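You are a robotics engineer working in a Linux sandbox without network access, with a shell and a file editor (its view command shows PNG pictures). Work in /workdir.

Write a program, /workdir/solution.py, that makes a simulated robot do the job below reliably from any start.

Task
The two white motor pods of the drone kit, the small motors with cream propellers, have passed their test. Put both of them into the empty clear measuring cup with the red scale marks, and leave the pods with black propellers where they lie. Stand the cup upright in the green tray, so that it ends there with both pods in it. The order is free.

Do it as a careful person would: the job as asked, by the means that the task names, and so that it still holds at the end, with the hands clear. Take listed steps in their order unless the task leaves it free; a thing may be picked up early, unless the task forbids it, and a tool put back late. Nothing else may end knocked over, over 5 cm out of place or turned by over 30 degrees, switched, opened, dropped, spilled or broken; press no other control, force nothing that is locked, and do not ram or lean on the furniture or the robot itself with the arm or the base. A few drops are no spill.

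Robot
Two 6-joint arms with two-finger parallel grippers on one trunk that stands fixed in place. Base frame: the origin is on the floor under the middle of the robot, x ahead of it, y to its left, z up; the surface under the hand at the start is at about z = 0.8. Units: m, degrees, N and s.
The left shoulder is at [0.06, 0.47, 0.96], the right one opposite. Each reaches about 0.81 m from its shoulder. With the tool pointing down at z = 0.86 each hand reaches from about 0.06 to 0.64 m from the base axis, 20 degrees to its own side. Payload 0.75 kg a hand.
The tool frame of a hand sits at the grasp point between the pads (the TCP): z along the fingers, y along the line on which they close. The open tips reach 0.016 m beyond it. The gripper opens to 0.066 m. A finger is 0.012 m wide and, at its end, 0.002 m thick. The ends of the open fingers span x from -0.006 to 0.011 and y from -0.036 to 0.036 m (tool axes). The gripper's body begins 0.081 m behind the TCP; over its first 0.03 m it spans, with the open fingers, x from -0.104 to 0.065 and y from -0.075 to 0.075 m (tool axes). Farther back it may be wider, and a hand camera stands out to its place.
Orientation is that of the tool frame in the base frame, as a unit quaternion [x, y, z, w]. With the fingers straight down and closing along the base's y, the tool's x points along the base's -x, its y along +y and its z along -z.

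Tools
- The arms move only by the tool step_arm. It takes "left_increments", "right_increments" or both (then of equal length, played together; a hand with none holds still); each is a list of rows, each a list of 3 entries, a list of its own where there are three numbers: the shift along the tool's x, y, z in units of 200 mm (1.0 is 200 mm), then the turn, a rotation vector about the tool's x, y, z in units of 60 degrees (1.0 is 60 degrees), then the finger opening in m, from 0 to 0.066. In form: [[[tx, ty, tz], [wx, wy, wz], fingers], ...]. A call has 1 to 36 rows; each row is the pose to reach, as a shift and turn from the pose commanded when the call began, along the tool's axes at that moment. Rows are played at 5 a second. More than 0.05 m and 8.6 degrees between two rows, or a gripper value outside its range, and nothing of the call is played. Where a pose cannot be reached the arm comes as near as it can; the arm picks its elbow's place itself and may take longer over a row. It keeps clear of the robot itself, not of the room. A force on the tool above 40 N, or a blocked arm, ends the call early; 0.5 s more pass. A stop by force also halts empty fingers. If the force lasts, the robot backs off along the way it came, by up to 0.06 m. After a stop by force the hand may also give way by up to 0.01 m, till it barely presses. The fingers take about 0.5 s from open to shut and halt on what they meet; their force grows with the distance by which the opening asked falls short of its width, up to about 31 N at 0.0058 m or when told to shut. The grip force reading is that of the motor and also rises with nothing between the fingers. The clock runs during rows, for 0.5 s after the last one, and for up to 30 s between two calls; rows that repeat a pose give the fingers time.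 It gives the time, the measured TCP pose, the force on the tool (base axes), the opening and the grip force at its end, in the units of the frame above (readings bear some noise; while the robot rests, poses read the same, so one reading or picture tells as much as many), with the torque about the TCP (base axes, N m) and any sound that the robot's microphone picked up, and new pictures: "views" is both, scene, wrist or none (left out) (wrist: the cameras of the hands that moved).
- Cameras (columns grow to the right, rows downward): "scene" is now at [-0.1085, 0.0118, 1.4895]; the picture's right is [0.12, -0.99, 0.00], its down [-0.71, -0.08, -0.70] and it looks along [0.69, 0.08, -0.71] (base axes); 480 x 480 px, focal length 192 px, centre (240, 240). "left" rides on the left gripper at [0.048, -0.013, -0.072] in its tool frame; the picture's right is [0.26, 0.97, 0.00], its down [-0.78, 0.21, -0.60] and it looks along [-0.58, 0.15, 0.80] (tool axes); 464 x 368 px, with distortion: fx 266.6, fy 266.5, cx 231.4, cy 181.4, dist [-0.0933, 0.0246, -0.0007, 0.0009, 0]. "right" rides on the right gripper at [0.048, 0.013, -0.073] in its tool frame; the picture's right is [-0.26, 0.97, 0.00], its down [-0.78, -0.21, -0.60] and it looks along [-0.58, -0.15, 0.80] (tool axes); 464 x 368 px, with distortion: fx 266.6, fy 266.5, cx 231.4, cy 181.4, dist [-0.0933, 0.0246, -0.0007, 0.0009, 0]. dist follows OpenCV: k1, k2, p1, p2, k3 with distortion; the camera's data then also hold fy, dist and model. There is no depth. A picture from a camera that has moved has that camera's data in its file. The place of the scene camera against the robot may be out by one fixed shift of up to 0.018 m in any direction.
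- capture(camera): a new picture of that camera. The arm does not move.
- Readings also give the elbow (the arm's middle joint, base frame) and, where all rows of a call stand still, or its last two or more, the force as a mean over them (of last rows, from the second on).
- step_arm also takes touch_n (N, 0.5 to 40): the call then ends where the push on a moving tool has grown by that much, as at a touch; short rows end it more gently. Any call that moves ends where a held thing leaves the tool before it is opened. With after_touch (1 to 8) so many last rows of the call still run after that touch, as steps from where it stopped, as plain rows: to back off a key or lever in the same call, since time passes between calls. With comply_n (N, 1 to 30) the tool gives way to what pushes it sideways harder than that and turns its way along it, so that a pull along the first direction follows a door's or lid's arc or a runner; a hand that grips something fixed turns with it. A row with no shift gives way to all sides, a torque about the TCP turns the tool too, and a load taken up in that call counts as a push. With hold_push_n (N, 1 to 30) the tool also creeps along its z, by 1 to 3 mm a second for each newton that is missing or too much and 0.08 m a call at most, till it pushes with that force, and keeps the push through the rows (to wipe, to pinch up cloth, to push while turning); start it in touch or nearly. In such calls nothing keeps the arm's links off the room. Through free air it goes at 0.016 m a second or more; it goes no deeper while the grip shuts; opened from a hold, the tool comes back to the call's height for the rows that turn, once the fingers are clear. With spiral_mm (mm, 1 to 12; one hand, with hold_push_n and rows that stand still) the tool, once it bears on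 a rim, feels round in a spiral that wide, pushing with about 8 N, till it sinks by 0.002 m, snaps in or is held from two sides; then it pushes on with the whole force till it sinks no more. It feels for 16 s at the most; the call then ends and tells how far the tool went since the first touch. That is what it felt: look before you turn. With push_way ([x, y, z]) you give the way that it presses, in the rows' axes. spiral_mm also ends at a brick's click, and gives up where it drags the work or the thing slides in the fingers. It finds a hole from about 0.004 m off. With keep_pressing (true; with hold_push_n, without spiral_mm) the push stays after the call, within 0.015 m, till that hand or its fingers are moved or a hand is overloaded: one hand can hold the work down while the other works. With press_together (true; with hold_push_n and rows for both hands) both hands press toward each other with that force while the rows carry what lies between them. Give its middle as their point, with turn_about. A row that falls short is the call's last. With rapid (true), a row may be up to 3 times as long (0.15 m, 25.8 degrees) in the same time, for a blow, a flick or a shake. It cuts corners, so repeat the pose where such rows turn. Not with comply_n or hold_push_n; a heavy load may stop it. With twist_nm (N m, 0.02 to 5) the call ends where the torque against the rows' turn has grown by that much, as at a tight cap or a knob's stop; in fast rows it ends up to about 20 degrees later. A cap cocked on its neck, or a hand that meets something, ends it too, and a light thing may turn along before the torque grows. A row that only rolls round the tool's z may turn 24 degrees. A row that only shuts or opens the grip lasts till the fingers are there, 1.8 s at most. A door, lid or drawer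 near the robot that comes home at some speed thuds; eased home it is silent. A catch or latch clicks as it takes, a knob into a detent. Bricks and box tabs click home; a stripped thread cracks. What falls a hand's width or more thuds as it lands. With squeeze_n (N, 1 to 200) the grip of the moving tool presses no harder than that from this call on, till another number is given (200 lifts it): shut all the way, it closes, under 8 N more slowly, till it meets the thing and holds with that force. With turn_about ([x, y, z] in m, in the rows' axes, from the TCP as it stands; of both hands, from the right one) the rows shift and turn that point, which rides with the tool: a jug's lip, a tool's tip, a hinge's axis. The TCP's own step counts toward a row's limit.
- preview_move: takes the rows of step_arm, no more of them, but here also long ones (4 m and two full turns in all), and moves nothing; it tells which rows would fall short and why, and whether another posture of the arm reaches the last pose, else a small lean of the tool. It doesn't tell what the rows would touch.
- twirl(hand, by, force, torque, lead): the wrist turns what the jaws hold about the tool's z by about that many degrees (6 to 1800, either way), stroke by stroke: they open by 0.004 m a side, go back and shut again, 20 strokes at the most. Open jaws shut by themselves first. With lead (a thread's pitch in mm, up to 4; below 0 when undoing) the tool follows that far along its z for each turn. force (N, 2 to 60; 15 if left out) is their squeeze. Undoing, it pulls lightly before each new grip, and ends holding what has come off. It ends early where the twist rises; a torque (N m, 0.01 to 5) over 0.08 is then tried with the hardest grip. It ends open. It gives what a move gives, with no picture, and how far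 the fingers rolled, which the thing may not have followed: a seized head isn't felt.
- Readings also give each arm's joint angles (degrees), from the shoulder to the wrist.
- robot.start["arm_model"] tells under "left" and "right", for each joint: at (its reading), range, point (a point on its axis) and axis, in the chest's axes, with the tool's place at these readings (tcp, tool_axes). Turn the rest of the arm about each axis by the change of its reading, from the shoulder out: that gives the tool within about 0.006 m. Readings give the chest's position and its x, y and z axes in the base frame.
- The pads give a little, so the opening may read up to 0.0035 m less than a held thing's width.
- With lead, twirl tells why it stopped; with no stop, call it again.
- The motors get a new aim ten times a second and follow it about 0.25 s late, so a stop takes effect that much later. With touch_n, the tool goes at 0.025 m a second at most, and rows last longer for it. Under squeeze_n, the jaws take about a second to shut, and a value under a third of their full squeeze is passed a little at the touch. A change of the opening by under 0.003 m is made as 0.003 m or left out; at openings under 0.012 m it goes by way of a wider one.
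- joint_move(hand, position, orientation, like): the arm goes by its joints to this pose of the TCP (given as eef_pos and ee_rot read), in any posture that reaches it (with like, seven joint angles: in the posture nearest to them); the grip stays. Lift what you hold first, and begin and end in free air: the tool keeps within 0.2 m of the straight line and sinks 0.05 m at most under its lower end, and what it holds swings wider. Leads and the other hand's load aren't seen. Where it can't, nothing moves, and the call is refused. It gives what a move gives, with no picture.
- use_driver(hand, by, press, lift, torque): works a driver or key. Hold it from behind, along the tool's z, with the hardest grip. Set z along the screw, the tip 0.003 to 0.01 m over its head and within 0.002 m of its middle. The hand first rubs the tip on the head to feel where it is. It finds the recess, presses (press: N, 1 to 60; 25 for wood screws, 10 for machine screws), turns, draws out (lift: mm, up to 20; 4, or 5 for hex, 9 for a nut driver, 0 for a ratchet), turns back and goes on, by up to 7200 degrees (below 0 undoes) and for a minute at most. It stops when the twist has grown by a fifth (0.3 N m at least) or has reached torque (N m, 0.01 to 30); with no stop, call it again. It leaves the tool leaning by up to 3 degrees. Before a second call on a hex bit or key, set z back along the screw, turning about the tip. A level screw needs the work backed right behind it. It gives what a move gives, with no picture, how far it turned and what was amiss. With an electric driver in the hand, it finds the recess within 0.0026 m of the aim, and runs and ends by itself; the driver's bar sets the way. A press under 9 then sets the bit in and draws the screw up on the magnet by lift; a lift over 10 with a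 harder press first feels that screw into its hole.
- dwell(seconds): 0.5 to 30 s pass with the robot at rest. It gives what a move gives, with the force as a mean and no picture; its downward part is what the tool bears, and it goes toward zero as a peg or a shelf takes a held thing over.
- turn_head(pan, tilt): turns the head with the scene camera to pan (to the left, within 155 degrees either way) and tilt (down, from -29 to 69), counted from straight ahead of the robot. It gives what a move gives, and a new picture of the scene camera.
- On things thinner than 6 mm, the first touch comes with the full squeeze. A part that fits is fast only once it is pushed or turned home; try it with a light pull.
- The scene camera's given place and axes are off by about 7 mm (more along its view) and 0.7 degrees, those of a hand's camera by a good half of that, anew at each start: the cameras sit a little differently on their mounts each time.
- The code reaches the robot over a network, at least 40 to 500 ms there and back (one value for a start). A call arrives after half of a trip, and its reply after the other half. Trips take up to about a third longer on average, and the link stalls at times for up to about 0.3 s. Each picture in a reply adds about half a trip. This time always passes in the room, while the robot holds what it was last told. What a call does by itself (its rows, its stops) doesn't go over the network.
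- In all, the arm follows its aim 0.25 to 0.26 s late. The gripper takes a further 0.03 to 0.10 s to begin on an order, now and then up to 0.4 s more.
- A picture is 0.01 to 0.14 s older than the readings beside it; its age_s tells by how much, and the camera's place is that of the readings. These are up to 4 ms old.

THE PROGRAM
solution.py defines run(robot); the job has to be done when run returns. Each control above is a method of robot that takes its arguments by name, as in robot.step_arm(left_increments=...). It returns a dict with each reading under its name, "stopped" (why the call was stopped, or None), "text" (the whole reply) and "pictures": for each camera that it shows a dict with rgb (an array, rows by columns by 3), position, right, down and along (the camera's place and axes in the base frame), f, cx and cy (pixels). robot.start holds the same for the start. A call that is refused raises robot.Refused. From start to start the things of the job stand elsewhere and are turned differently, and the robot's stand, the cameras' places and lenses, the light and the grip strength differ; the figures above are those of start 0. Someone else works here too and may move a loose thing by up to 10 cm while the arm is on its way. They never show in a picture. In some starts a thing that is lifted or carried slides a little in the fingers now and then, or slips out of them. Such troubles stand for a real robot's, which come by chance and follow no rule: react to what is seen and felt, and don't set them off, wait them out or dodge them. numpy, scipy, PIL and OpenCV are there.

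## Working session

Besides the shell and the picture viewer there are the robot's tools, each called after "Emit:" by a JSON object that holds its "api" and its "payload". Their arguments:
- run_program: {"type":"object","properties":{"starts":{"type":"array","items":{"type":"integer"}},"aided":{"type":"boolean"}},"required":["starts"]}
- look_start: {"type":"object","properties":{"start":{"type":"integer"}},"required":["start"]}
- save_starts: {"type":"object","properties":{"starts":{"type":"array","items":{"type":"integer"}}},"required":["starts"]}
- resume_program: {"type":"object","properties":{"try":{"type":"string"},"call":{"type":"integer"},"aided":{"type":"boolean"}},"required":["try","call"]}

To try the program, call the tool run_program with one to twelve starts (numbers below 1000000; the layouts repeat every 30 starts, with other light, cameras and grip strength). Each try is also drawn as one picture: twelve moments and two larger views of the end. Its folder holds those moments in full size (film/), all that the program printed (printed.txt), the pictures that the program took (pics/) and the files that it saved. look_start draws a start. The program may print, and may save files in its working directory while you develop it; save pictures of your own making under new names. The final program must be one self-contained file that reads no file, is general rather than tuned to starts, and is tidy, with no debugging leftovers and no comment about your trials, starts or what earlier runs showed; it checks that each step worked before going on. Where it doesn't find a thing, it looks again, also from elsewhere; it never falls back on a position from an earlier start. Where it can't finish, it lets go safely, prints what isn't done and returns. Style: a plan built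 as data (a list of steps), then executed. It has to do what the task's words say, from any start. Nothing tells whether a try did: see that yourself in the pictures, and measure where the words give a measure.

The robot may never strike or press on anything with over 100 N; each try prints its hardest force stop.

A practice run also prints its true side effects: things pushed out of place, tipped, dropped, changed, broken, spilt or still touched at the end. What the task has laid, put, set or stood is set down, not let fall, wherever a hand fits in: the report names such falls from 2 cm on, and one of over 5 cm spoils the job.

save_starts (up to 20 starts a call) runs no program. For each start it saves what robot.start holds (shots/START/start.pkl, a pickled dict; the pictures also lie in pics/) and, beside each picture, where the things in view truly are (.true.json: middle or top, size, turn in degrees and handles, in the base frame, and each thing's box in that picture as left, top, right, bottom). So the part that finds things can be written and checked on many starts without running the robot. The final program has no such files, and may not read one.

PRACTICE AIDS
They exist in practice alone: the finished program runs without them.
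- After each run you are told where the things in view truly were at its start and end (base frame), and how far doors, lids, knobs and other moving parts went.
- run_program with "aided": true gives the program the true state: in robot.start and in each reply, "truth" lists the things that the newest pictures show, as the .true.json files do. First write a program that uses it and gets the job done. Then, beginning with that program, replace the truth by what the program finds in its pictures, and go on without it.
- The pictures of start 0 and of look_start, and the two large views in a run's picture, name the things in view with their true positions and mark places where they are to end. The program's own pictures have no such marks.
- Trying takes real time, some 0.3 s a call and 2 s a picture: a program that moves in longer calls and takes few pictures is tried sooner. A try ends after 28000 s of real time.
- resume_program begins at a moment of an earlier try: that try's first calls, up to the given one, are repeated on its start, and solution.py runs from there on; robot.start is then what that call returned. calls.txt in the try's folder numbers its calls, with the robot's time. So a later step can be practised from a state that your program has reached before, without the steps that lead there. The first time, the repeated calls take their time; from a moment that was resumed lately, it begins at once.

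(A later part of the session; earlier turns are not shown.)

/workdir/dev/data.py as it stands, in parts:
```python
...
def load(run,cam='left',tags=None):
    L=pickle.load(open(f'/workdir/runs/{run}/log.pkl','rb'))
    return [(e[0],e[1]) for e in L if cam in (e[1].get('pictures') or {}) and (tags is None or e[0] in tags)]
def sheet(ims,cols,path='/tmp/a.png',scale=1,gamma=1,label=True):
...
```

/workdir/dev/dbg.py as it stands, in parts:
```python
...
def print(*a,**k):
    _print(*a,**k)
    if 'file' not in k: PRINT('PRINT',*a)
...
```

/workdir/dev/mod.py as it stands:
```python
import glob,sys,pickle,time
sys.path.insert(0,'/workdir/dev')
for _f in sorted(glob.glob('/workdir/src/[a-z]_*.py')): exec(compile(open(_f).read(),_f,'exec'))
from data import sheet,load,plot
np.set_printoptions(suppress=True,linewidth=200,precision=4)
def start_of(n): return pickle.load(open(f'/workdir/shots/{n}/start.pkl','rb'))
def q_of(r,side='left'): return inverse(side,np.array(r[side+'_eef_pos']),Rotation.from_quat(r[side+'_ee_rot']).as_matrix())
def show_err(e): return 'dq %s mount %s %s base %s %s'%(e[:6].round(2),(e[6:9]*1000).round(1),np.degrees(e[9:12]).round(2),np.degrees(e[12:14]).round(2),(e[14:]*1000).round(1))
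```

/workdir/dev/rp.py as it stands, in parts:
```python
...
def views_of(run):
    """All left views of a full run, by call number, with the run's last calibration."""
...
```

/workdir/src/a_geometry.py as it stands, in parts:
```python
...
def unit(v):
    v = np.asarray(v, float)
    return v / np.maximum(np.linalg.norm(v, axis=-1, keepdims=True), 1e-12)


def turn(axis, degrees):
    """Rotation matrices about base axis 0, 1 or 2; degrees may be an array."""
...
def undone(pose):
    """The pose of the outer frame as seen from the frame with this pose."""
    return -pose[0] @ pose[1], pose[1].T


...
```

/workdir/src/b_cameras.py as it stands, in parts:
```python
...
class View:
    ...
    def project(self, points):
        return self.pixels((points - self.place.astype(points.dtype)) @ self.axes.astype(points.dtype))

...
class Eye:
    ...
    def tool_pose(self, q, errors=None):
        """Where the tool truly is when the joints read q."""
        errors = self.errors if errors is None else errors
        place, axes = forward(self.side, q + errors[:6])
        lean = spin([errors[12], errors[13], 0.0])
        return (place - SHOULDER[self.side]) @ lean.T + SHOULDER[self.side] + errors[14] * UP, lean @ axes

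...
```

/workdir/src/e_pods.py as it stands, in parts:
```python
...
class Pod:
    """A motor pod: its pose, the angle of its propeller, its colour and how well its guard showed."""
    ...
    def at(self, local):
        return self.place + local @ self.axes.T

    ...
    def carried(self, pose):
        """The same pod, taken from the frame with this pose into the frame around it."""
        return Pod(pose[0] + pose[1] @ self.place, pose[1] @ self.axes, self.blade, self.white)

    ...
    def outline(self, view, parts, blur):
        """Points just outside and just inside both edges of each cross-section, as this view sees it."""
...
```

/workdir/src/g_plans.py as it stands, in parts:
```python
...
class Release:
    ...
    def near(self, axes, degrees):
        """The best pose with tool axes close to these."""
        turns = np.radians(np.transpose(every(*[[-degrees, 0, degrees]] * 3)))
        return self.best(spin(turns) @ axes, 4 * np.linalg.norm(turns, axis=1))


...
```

View /tmp/a.png

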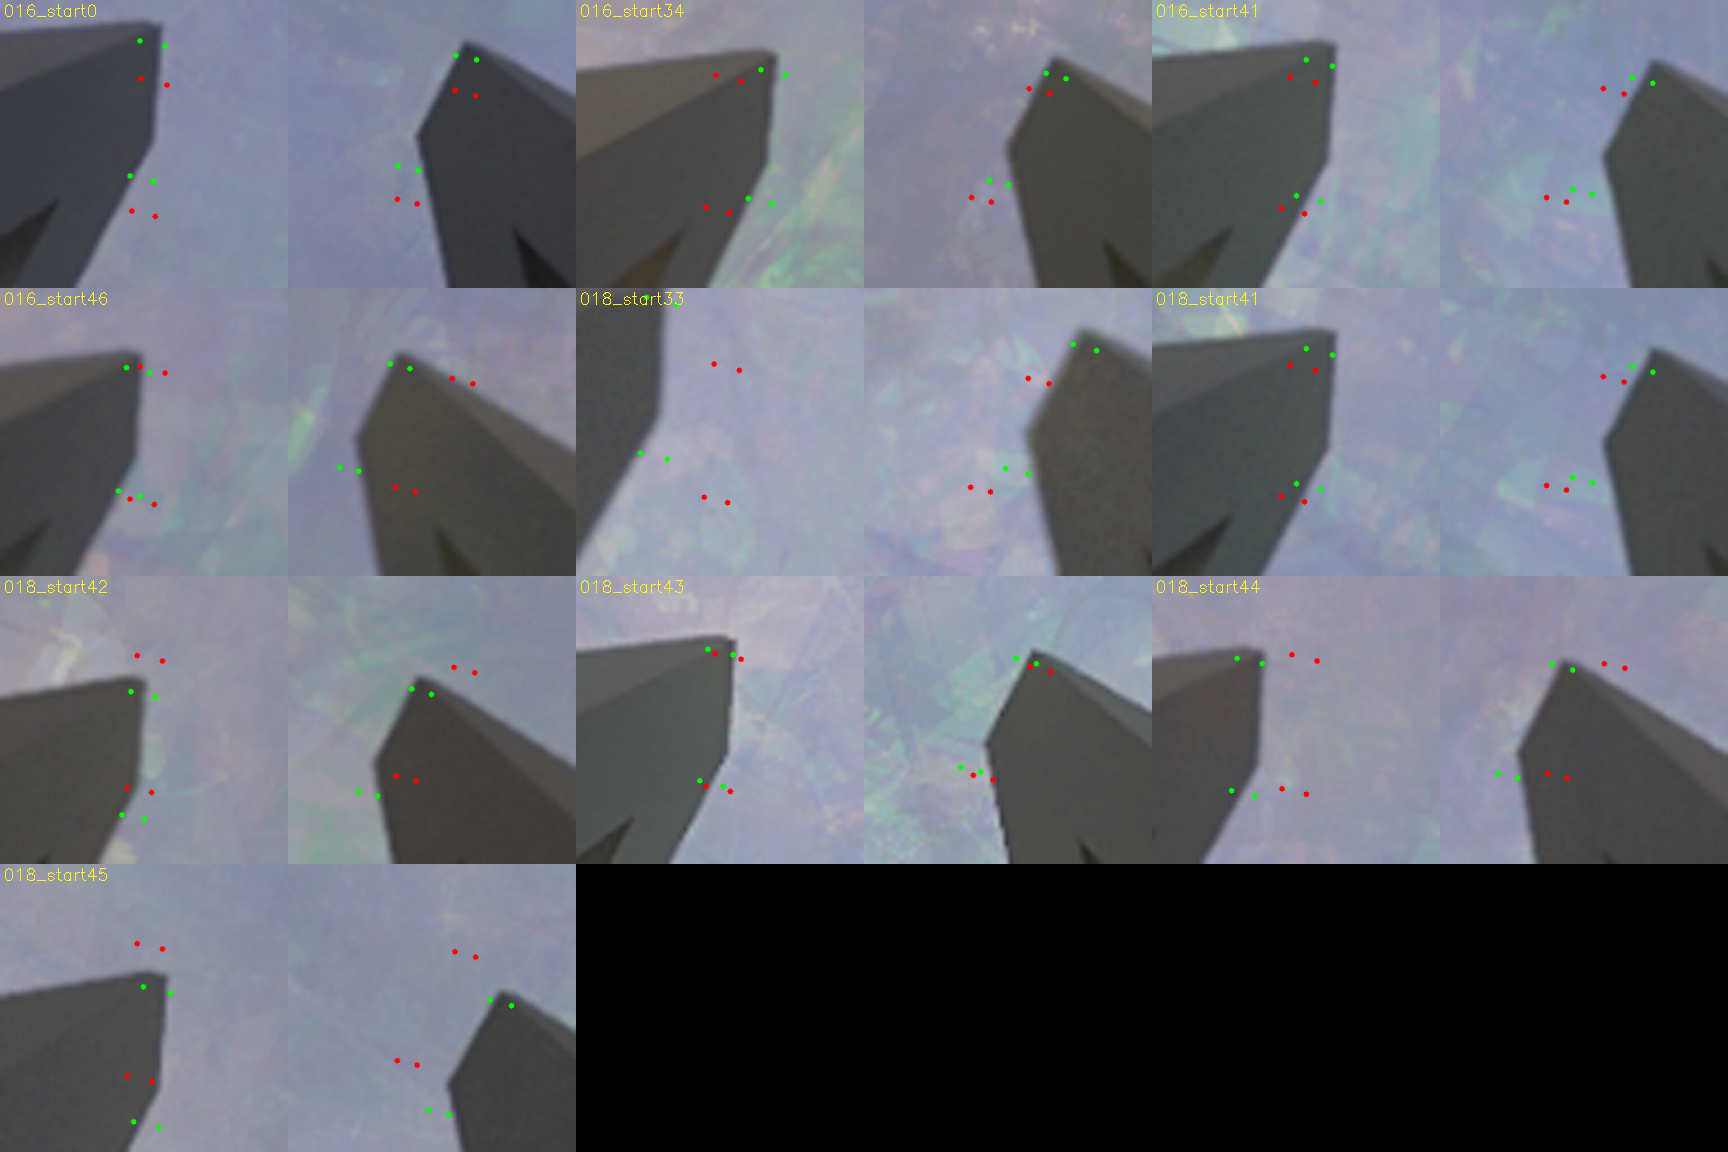

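```bash
cd /workdir/dev; cat > ih.py <<'E'
from rp import *
def mkpod(d): return Pod(d['place'],d['axes'],d['blade'],d['white'])
def frame_fit(N,V):
    """2D rigid transform truth->calibrated from cup and white pod hubs."""
    A=[];B=[]
    allP={}
    for v in V.values():
        for t in v.truth or []:
            if t['name']=='propeller' and t['centre'][2]<.83 and t['centre'][0]>.5: allP[tuple(t['centre'])]=1
    for n,v in N:
        if v[0]=='cup' and v[2]>.62:
            k=max(k for k in V if k<=n); c=[t for t in V[k].truth if t['name']=='measuring cup']
            if c: A.append(c[0]['centre'][:2]); B.append(v[1][:2])
        if v[0]=='pods at':
            for d in v[2]:
                p=min(allP,key=lambda p:np.linalg.norm(d['place']-p))
                if np.linalg.norm(d['place']-p)<.02: A.append(p[:2]); B.append(d['place'][:2])
    A,B=np.array(A),np.array(B); a,b=A-A.mean(0),B-B.mean(0); ang=np.arctan2((a[:,0]*b[:,1]-a[:,1]*b[:,0]).sum(),(a*b).sum())
    R=turn(2,np.degrees(ang)); t=np.r_[B.mean(0),0]-R@np.r_[A.mean(0),0]
    return R,t,np.abs(A@R[:2,:2].T+t[:2]-B).max()
def true_pod(truth,R,t,near):
    P=[x for x in truth if x['name']=='propeller']
    if not P: return None
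    p=min(P,key=lambda x:np.linalg.norm(R@x['centre']+t-near.place)); hub=R@p['centre']+t; z=unit(R@p['axis'])
    if np.linalg.norm(hub-near.place)>.015: return None
    return hub,z*np.sign(z@near.axes[:,2])
def episodes(run):
    E,V=views_of(run); N=pickle.load(open(f'../runs/{run}/eye.pkl','rb'))['notes']; R,t,res=frame_fit(N,V); out=[]
    for n,v in N:
        if v[0]=='shut' and v[1]>.0012: out.append([])
        if v[0]=='held': out[-1].append((n,V[n],E.tool_pose(V[n].q),mkpod(v[1]),mkpod(v[3])))
    return E,V,R,t,res,out
RUNS=sorted(os.path.basename(p) for p in glob.glob('../runs/01[68]_*'))
if __name__=='__main__':
  for run in RUNS:
    E,V,R,t,res,eps=episodes(run); print(run,'frame res %.1f'%(res*1e3))
    for ep in eps:
        prior=ep[0][4].carried(undone(ep[0][2]))
        for n,view,pose,fit,was in ep:
            tp=true_pod(view.truth,R,t,fit)
            if tp is None: continue
            hub=(tp[0]-pose[0])@pose[1]; z=tp[1]@pose[1]; f=fit.carried(undone(pose))
            print('  ',n,'true hub',(hub*1e3).round(1),'z',z.round(2),'| prior err',((prior.place-hub)*1e3).round(1),'%.1f'%np.degrees(np.arccos(min(1,prior.axes[:,2]@z))),'| fit err',((f.place-hub)*1e3).round(1),'%.1f'%np.degrees(np.arccos(min(1,f.axes[:,2]@z))))
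        print()
E
python ih.py | cut -c1-150
```

```text
016_start0 frame res 1.7
   70 true hub [20.9 -3.9 33. ] z [-0.01  1.   -0.01] | prior err [1.3 0.1 2.3] 0.7 | fit err [-2.7  1.3  4.1] 1.4
   73 true hub [22.  -3.4 33.9] z [-0.01  1.   -0.01] | prior err [ 0.3 -0.4  1.5] 0.8 | fit err [-2.4  4.5 -4.1] 8.6
   79 true hub [21.7 -3.2 34. ] z [-0.01  1.   -0.01] | prior err [ 0.5 -0.6  1.4] 0.5 | fit err [-2.9  4.3 -3.9] 9.5

   156 true hub [18.  -4.7 39.8] z [-0.01  1.   -0.  ] | prior err [ 1.6  2.3 -0. ] 0.3 | fit err [ 0.6  1.6 -0.1] 1.0
   161 true hub [17.6 -4.2 41. ] z [-0.  1.  0.] | prior err [ 2.1  1.7 -1.2] 0.2 | fit err [ 0.5  1.8 -1.4] 0.7
   169 true hub [17.1 -3.8 40.7] z [0. 1. 0.] | prior err [ 2.6  1.4 -1. ] 0.4 | fit err [ 0.7  1.5 -1. ] 0.9

016_start34 frame res 1.1
   65 true hub [30.1 -8.3 22.9] z [-0.01  1.   -0.  ] | prior err [-0.9  0.3  1.9] 0.7 | fit err [-1.6  0.9  2. ] 4.0
   70 true hub [30.3 -4.  27.1] z [-0.01  1.   -0.  ] | prior err [-1.1 -4.  -2.3] 0.5 | fit err [-1.7  1.8  1. ] 2.2
   77 true hub [29.5 -3.2 26.3] z [-0.01  1.   -0.  ] | prior err [-0.3 -4.8 -1.5] 0.6 | fit err [-0.7  1.3  2.3] 2.7

   111 true hub [23.7 -7.8 36. ] z [-0.01  1.   -0.02] | prior err [ 1.3  1.2 -0.1] 1.4 | fit err [-0.7  0.4  0.2] 0.4
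   115 true hub [20.1 -2.5 41.8] z [-0.02  1.   -0.02] | prior err [ 4.9 -4.  -5.9] 1.6 | fit err [ 0.   1.  -1.9] 0.2
   123 true hub [19.4 -2.3 41.6] z [-0.01  1.   -0.02] | prior err [ 5.5 -4.2 -5.8] 1.3 | fit err [ 0.7  0.7 -2.5] 1.6

016_start41 frame res 3.0
   115 true hub [25.9 -9.7 23.8] z [-0.02  1.   -0.01] | prior err [0.8 1.1 0.3] 0.9 | fit err [0.5 2.  0.8] 5.7
   118 true hub [29.9 -3.7 21.4] z [-0.01  1.   -0.01] | prior err [-3.2 -5.   2.8] 1.1 | fit err [-0.4  0.9 -0.2] 1.0
   123 true hub [30.  -4.5 21.5] z [-0.01  1.   -0.01] | prior err [-3.3 -4.2  2.7] 0.8 | fit err [0.2 1.8 1. ] 3.4

   153 true hub [24.8 -9.7 34. ] z [-0.02  1.   -0.  ] | prior err [0.8 2.7 1.3] 1.2 | fit err [0.1 2.7 1.2] 0.8
   157 true hub [17.7 -4.7 36.3] z [-0.01  1.   -0.02] | prior err [ 8.  -2.3 -1.1] 1.4 | fit err [-0.1  1.8 -1.6] 1.0
   163 true hub [17.5 -5.1 36. ] z [-0.01  1.   -0.01] | prior err [ 8.2 -1.9 -0.8] 1.1 | fit err [ 0.4  1.8 -1.6] 1.2

016_start46 frame res 1.1
   63 true hub [30.2 -4.2 23.7] z [-0.02  1.   -0.01] | prior err [0.4 0.7 1.6] 1.1 | fit err [-0.2  1.5  1.9] 0.5
   68 true hub [31.1 -3.6 26.2] z [-0.01  1.   -0.01] | prior err [-0.5  0.1 -0.9] 0.9 | fit err [-3.1  2.6  1.9] 3.6
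   76 true hub [30.5 -3.4 25.7] z [-0.01  1.   -0.  ] | prior err [ 0.1 -0.2 -0.4] 0.5 | fit err [-1.2  2.3 -1.4] 3.7

   136 true hub [22.2 -4.2 35. ] z [-0.01  1.   -0.02] | prior err [1.1 0.3 1. ] 1.2 | fit err [-0.   1.5  1.7] 0.3
   141 true hub [22.6 -3.2 37.3] z [-0.01  1.   -0.01] | prior err [ 0.7 -0.8 -1.2] 1.0 | fit err [-1.   1.4  0. ] 0.5
   148 true hub [22.5 -3.2 37.4] z [-0.01  1.   -0.01] | prior err [ 0.8 -0.7 -1.3] 0.6 | fit err [-0.7  1.3 -0.6] 0.6

018_start33 frame res 1.9
   59 true hub [24.5 -5.  33.7] z [ 0.  1. -0.] | prior err [0.6 0.6 0.8] 0.8 | fit err [-0.4  1.  -1.8] 2.2
   62 true hub [24.4 -2.7 35.2] z [-0.02  1.   -0.03] | prior err [ 0.7 -1.6 -0.7] 2.7 | fit err [-0.2  0.9 -4.4] 0.7
   66 true hub [24.1 -2.6 35.2] z [-0.02  1.   -0.03] | prior err [ 0.9 -1.7 -0.7] 2.5 | fit err [-0.   1.6 -4.1] 1.6
   71 true hub [24.3 -2.6 36.5] z [-0.02  1.   -0.03] | prior err [ 0.7 -1.8 -1.9] 2.5 | fit err [-1.2  3.1 -5.6] 7.9

   108 true hub [17.7 -2.8 37.6] z [-0.02  1.   -0.03] | prior err [3.  2.4 2. ] 1.6 | fit err [2.2 1.8 2.5] 1.4
   110 true hub [18.2 -2.1 38.3] z [-0.02  1.   -0.03] | prior err [2.4 1.7 1.3] 1.9 | fit err [-0.5  1.  -0.3] 0.7
   113 true hub [18.6 -1.8 38.9] z [-0.01  1.   -0.04] | prior err [2.1 1.4 0.7] 2.2 | fit err [ 1.2 -0.9 -3.8] 6.7
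   121 true hub [18.1 -2.2 38.5] z [-0.01  1.   -0.04] | prior err [2.5 1.8 1.1] 2.0 | fit err [ 0.8 -1.  -1.9] 8.1

   149 true hub [24.1 -4.2 35.8] z [0.03 1.   0.03] | prior err [-0.9  1.1 -0.4] 2.2 | fit err [ 0.   0.1 -0.9] 0.4
   152 true hub [26.5 -5.8 35.8] z [0.03 1.   0.03] | prior err [-3.2  2.7 -0.3] 2.6 | fit err [-0.4  1.8  0.6] 1.2
   156 true hub [25.  -8.1 37.9] z [0.07 0.99 0.07] | prior err [-1.8  5.  -2.4] 5.9 | fit err [ 1.4  2.7 -0.4] 5.5
   162 true hub [27.2 -8.7 36.6] z [0.09 0.99 0.09] | prior err [-4.   5.7 -1.1] 7.3 | fit err [ 1.5  2.5 -0.9] 5.0

018_start41 frame res 1.2
   63 true hub [30.1 -2.7 24.9] z [-0.01  1.   -0.01] | prior err [ 2.4 -0.6  0.5] 0.7 | fit err [-1.8  1.8  5.8] 11.7
   66 true hub [30.3 -2.7 25.5] z [-0.01  1.    0.  ] | prior err [ 2.1 -0.7 -0.1] 0.4 | fit err [-0.9  1.5  2.3] 13.8
   70 true hub [30.3 -2.5 25.4] z [-0.01  1.    0.  ] | prior err [ 2.2 -0.9 -0. ] 0.5 | fit err [-0.5  1.3  0.7] 0.3
   74 true hub [31.2 -3.  25.8] z [-0.01  1.   -0.01] | prior err [ 1.3 -0.4 -0.5] 0.7 | fit err [-1.5  1.8  0. ] 0.5
   93 true hub [30.6 -3.1 25.6] z [-0.01  1.   -0.01] | prior err [ 1.9 -0.3 -0.2] 0.6 | fit err [-0.5  2.   0.1] 2.3
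   97 true hub [30.2 -3.3 25.9] z [-0.  1. -0.] | prior err [ 2.2 -0.  -0.5] 0.3 | fit err [-0.9  2.2  0.9] 1.1
   103 true hub [31.  -3.  26.1] z [-0.01  1.   -0.  ] | prior err [ 1.5 -0.4 -0.7] 0.6 | fit err [-1.5  1.8  0.2] 4.1

   138 true hub [20.9 -3.2 35.8] z [0.02 1.   0.02] | prior err [1.1 0.4 0.6] 1.5 | fit err [ 0.9  0.9 -0.1] 0.6
   140 true hub [21.7 -4.4 36.2] z [0.02 1.   0.01] | prior err [0.3 1.6 0.1] 1.5 | fit err [-0.6  2.2  0.1] 1.4
   144 true hub [21.8 -4.2 36.3] z [0.01 1.   0.01] | prior err [0.2 1.4 0.1] 1.2 | fit err [-0.6  2.   0.2] 0.9
   152 true hub [21.6 -4.1 37. ] z [0.02 1.   0.01] | prior err [ 0.4  1.3 -0.6] 1.6 | fit err [-0.5  1.8 -0.4] 0.5

018_start42 frame res 1.0
   89 true hub [31.3 -3.9 26.9] z [ 0.  1. -0.] | prior err [-0.3 -0.5 -0.5] 0.4 | fit err [-1.1  1.1 -1.1] 4.9
   93 true hub [30.2 -5.  26.8] z [0. 1. 0.] | prior err [ 0.8  0.7 -0.4] 0.2 | fit err [ 0.1  2.3 -0.4] 1.8
   97 true hub [30.3 -4.5 27.4] z [0.01 1.   0.  ] | prior err [ 0.7  0.2 -0.9] 0.5 | fit err [-0.1  1.4 -1.6] 0.9
   105 true hub [30.4 -3.9 27.3] z [0.01 1.   0.01] | prior err [ 0.7 -0.4 -0.9] 0.5 | fit err [ 0.4  0.9 -2.2] 1.9
   120 true hub [30.8 -5.6 26.9] z [ 0.  1. -0.] | prior err [ 0.3  1.3 -0.5] 0.3 | fit err [-0.4  2.9 -0.3] 1.2
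   124 true hub [30.7 -4.5 27.2] z [0.01 1.   0.  ] | prior err [ 0.3  0.2 -0.8] 0.5 | fit err [ 1.9 -4.8 -3.5] 10.0
   130 true hub [30.2 -3.9 26.8] z [0.01 1.   0.01] | prior err [ 0.9 -0.4 -0.4] 0.7 | fit err [ 3.5 -6.3 -5.7] 9.4

   168 true hub [19.6 -3.  36.6] z [-0.01  1.   -0.01] | prior err [1.5 1.3 0.3] 1.0 | fit err [ 0.1  0.8 -0.1] 0.5
   170 true hub [20.6 -3.7 36.2] z [-0.01  1.   -0.01] | prior err [0.5 2.  0.7] 0.9 | fit err [-1.   1.2 -2.8] 3.1
   174 true hub [20.6 -3.1 35.9] z [-0.01  1.   -0.01] | prior err [0.5 1.4 1. ] 1.0 | fit err [-0.6  0.9 -1.2] 1.1
   182 true hub [20.7 -3.  36.3] z [-0.01  1.   -0.01] | prior err [0.4 1.3 0.7] 0.9 | fit err [-0.4  0.6 -1.9] 0.4
   199 true hub [19.9 -4.3 36. ] z [-0.01  1.   -0.02] | prior err [1.2 2.6 1. ] 1.3 | fit err [ 0.4  1.8 -3.7] 2.2
   203 true hub [19.7 -3.8 36.2] z [-0.    1.   -0.01] | prior err [1.4 2.1 0.7] 0.9 | fit err [ 0.8  1.5 -2.3] 0.8
   208 true hub [20.3 -3.1 36.2] z [-0.01  1.   -0.01] | prior err [0.8 1.5 0.7] 1.1 | fit err [ 0.3  0.9 -2.2] 0.4

018_start43 frame res 1.3
   64 true hub [23.6 -2.3 32.7] z [-0.01  1.   -0.02] | prior err [ 2.3  1.5 -1.7] 1.2 | fit err [-0.5  0.7 -4.4] 1.2
   67 true hub [25.7  1.8 31.9] z [-0.1   0.99 -0.09] | prior err [ 0.2 -2.6 -0.9] 7.9 | fit err [-0.9  1.4  2.3] 1.6
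   71 true hub [27.6  0.7 30.8] z [-0.1   0.99 -0.06] | prior err [-1.7 -1.4  0.2] 6.5 | fit err [-0.9  1.1 -0.3] 1.3
   76 true hub [27.9  1.1 30.7] z [-0.09  0.99 -0.06] | prior err [-2.  -1.8  0.2] 6.5 | fit err [-1.7  0.7  1.5] 1.6

   107 true hub [17.5 -3.2 39. ] z [-0.  1.  0.] | prior err [1.1 0.9 0.3] 0.1 | fit err [0.  1.7 1.4] 1.2
   110 true hub [18.3 -1.3 39.1] z [-0.03  1.   -0.05] | prior err [ 0.3 -1.   0.3] 3.4 | fit err [-0.3  1.6  0.8] 1.0
   114 true hub [18.7 -0.9 39. ] z [-0.03  1.   -0.05] | prior err [-0.  -1.4  0.4] 3.5 | fit err [-1.  1.  1.] 1.3
   119 true hub [18.8 -0.7 39.8] z [-0.03  1.   -0.05] | prior err [-0.2 -1.5 -0.4] 3.6 | fit err [-1.5  1.6  0.7] 3.0

018_start44 frame res 0.2
   62 true hub [23.4 -6.7 29.1] z [0.   1.   0.03] | prior err [5.1 2.1 0.4] 1.7 | fit err [3.5 3.9 0.8] 2.2
   65 true hub [29.6 -2.3 27.4] z [0.01 1.   0.03] | prior err [-1.1 -2.3  2.2] 1.6 | fit err [-2.2 -0.6  3.3] 2.3
   69 true hub [28.  -4.4 29. ] z [0.02 1.   0.01] | prior err [ 0.5 -0.2  0.6] 1.2 | fit err [-0.6  2.  -0.2] 1.1
   75 true hub [28.4 -4.4 29.3] z [0.03 1.   0.01] | prior err [ 0.2 -0.2  0.2] 1.5 | fit err [-0.1  2.  -5.5] 6.0

   111 true hub [ 19.2 -10.2  36.6] z [-0.02  1.    0.03] | prior err [2.2 9.  1.3] 2.0 | fit err [-0.   8.3  1.9] 2.4
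   113 true hub [21.7 -4.  37.9] z [-0.02  1.   -0.01] | prior err [-0.4  2.8 -0. ] 0.8 | fit err [-3.1  2.9  0.4] 0.9
   117 true hub [17.8 -2.8 37.5] z [-0.01  1.    0.01] | prior err [3.6 1.6 0.4] 1.0 | fit err [ 1.8  0.9 -0.7] 0.6
   124 true hub [18.4 -3.8 36.8] z [-0.01  1.    0.01] | prior err [2.9 2.6 1.1] 0.9 | fit err [ 1.2  2.1 -0.4] 2.3

018_start45 frame res 1.4
   88 true hub [24.7 -3.3 33.5] z [ 0.  1. -0.] | prior err [ 0.7  0.6 -0.8] 0.1 | fit err [-0.   1.4  0.8] 4.0
   91 true hub [25.2 -4.3 32.7] z [-0.    1.    0.01] | prior err [ 0.2  1.5 -0.1] 0.4 | fit err [-1.   2.1  1.4] 4.0
   95 true hub [25.  -4.2 32.9] z [ 0.  1. -0.] | prior err [ 0.4  1.5 -0.2] 0.2 | fit err [-1.   1.6  1.3] 3.1
   103 true hub [24.7 -4.3 32.7] z [-0.01  1.   -0.  ] | prior err [ 0.7  1.6 -0. ] 0.2 | fit err [-0.8  1.8  1.8] 2.4

   139 true hub [16.9 -3.3 38.1] z [-0.01  1.   -0.01] | prior err [-0.1  0.8  1.7] 1.0 | fit err [-1.1  1.8  1.2] 1.2
   141 true hub [16.1 -3.  38.3] z [-0.01  1.   -0.01] | prior err [0.8 0.5 1.5] 0.8 | fit err [0.1 2.1 4.2] 2.6
   145 true hub [17.5 -3.9 37.7] z [-0.01  1.   -0.02] | prior err [-0.7  1.4  2. ] 1.0 | fit err [-4.1  1.9  4.8] 4.8
   153 true hub [17.6 -3.7 38.5] z [-0.01  1.   -0.01] | prior err [-0.8  1.2  1.2] 1.0 | fit err [-4.6  1.8  4.3] 4.5
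```

```bash
cd /workdir/dev; cat > ih2.py <<'E'
from ih import *
def overlay(view,pod,box=(90,0,290,130),k=4,draw=True):
    x0,y0,x1,y1=box; im=cv2.resize(view.rgb[y0:y1,x0:x1],None,fx=k,fy=k,interpolation=cv2.INTER_CUBIC)
    if draw:
        parts,_=pod.parts(); o=pod.outline(view,parts,0.0)
        for u in view.project(pod.at(o[[0,3]].reshape(-1,3).astype(float))): cv2.circle(im,tuple(((u-[x0,y0]+.5)*k).round().astype(int).tolist()),1,(255,0,0),-1)
    return im
if __name__=='__main__':
  ims=[];lab=[]
  for run,calls in (('018_start45',(91,95,141,145)),('018_start42',(93,124,174,199))):
    E,V,R,t,res,eps=episodes(run)
    for ep in eps:
        prior=ep[0][4].carried(undone(ep[0][2]))
        for n,view,pose,fit,was in ep:
            if n in calls: ims.append(overlay(view,prior.carried(pose),(80,0,290,150))); lab.append(f'{run} {n}')
  sheet(ims,2,label=lab,gamma=.8,scale=.8)
E
python ih2.py
```

```text
(no output)
```

View /tmp/a.png

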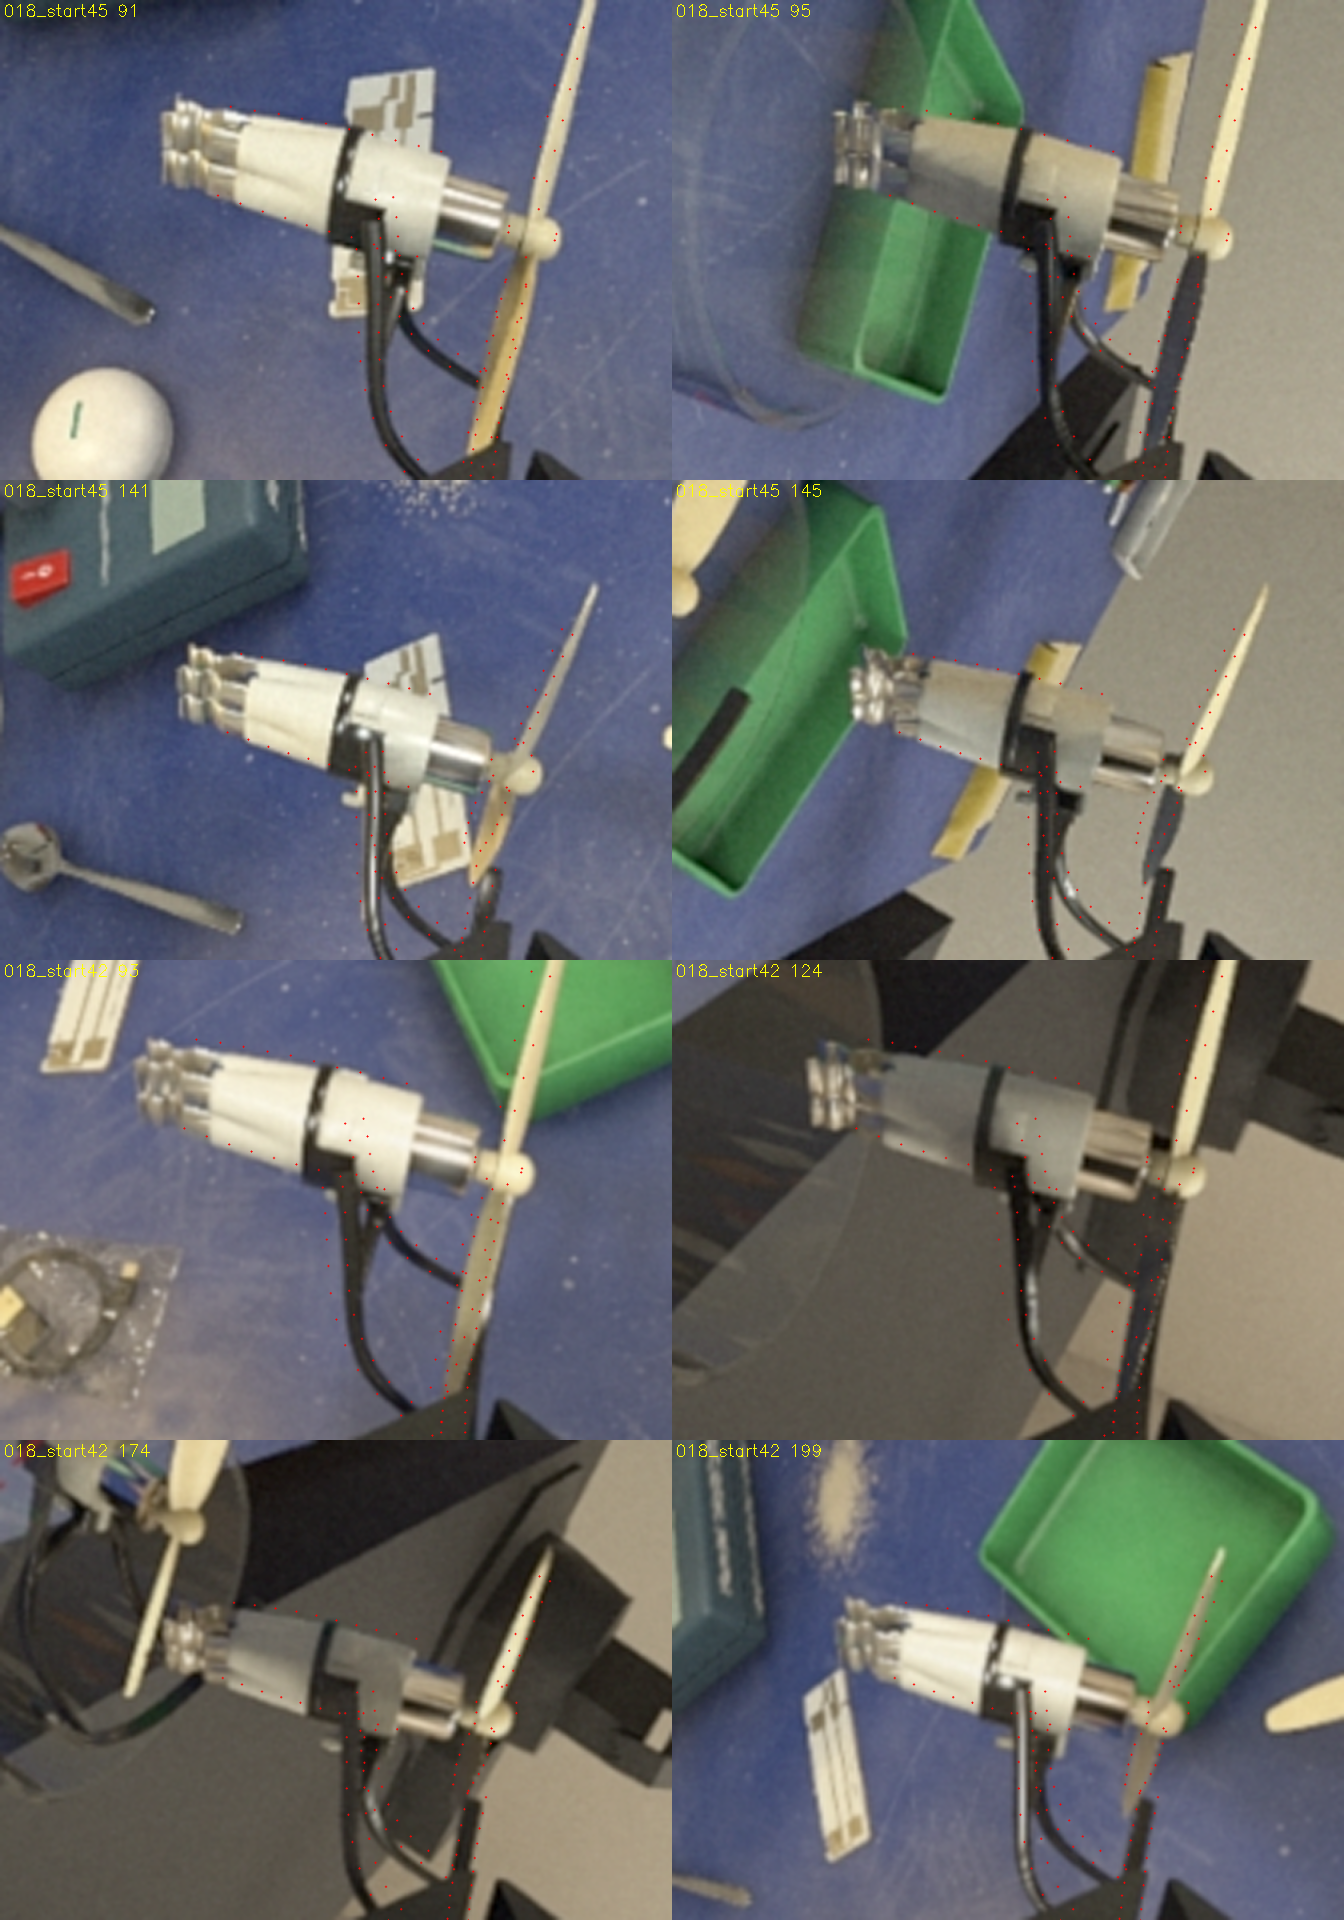

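```bash
cd /workdir; wc -l src/*.py; ls dev; ls runs | tail -20
```

```text
  111 src/a_geometry.py
  260 src/b_cameras.py
  204 src/c_arms.py
   37 src/c_hand.py
   69 src/d_cup.py
  270 src/e_pods.py
   79 src/f_bench.py
  147 src/g_plans.py
  392 src/h_job.py
 1569 total
007_start4_ba.pkl
007_start7_ba.pkl
ba0.py
ba1.py
data.py
dbg.py
e2.py
e3.py
e4.py
e5.py
e6.py
e7.py
e8.py
e9.py
f1.py
fitk.py
g1.py
geo.py
ih.py
ih2.py
kin.py
lay.py
lib0.py
lib1.py
mk.sh
mod.py
p1.py
p2.py
podA.pkl
podfit.py
podfit2.py
podgeo.py
podposes7.pkl
r1.py
r10.py
r11.py
r12.py
r2.py
r3.py
r4.py
r5.py
r6.py
r7.py
r8.py
r9.py
rp.py
sh.py
sim.py
sim2.py
sim3.py
sim4.py
simb.py
simc.py
simd.py
sime.py
t1.py
t2.py
t3.py
t4.py
t5.py
t6.py
tr.py
tri.py
u1.py
u2.py
u3.py
v1.py
v2.py
v3.py
v4.py
v5.py
v6.py
v7.py
w1.py
w2.py
x7.py
xlib.py
008_start7
009_start7
010_start7
011_start7
012_start7
013_start34
013_start41
013_start46
015_start7
016_start0
016_start34
016_start41
016_start46
017_start7
018_start33
018_start41
018_start42
018_start43
018_start44
018_start45
```

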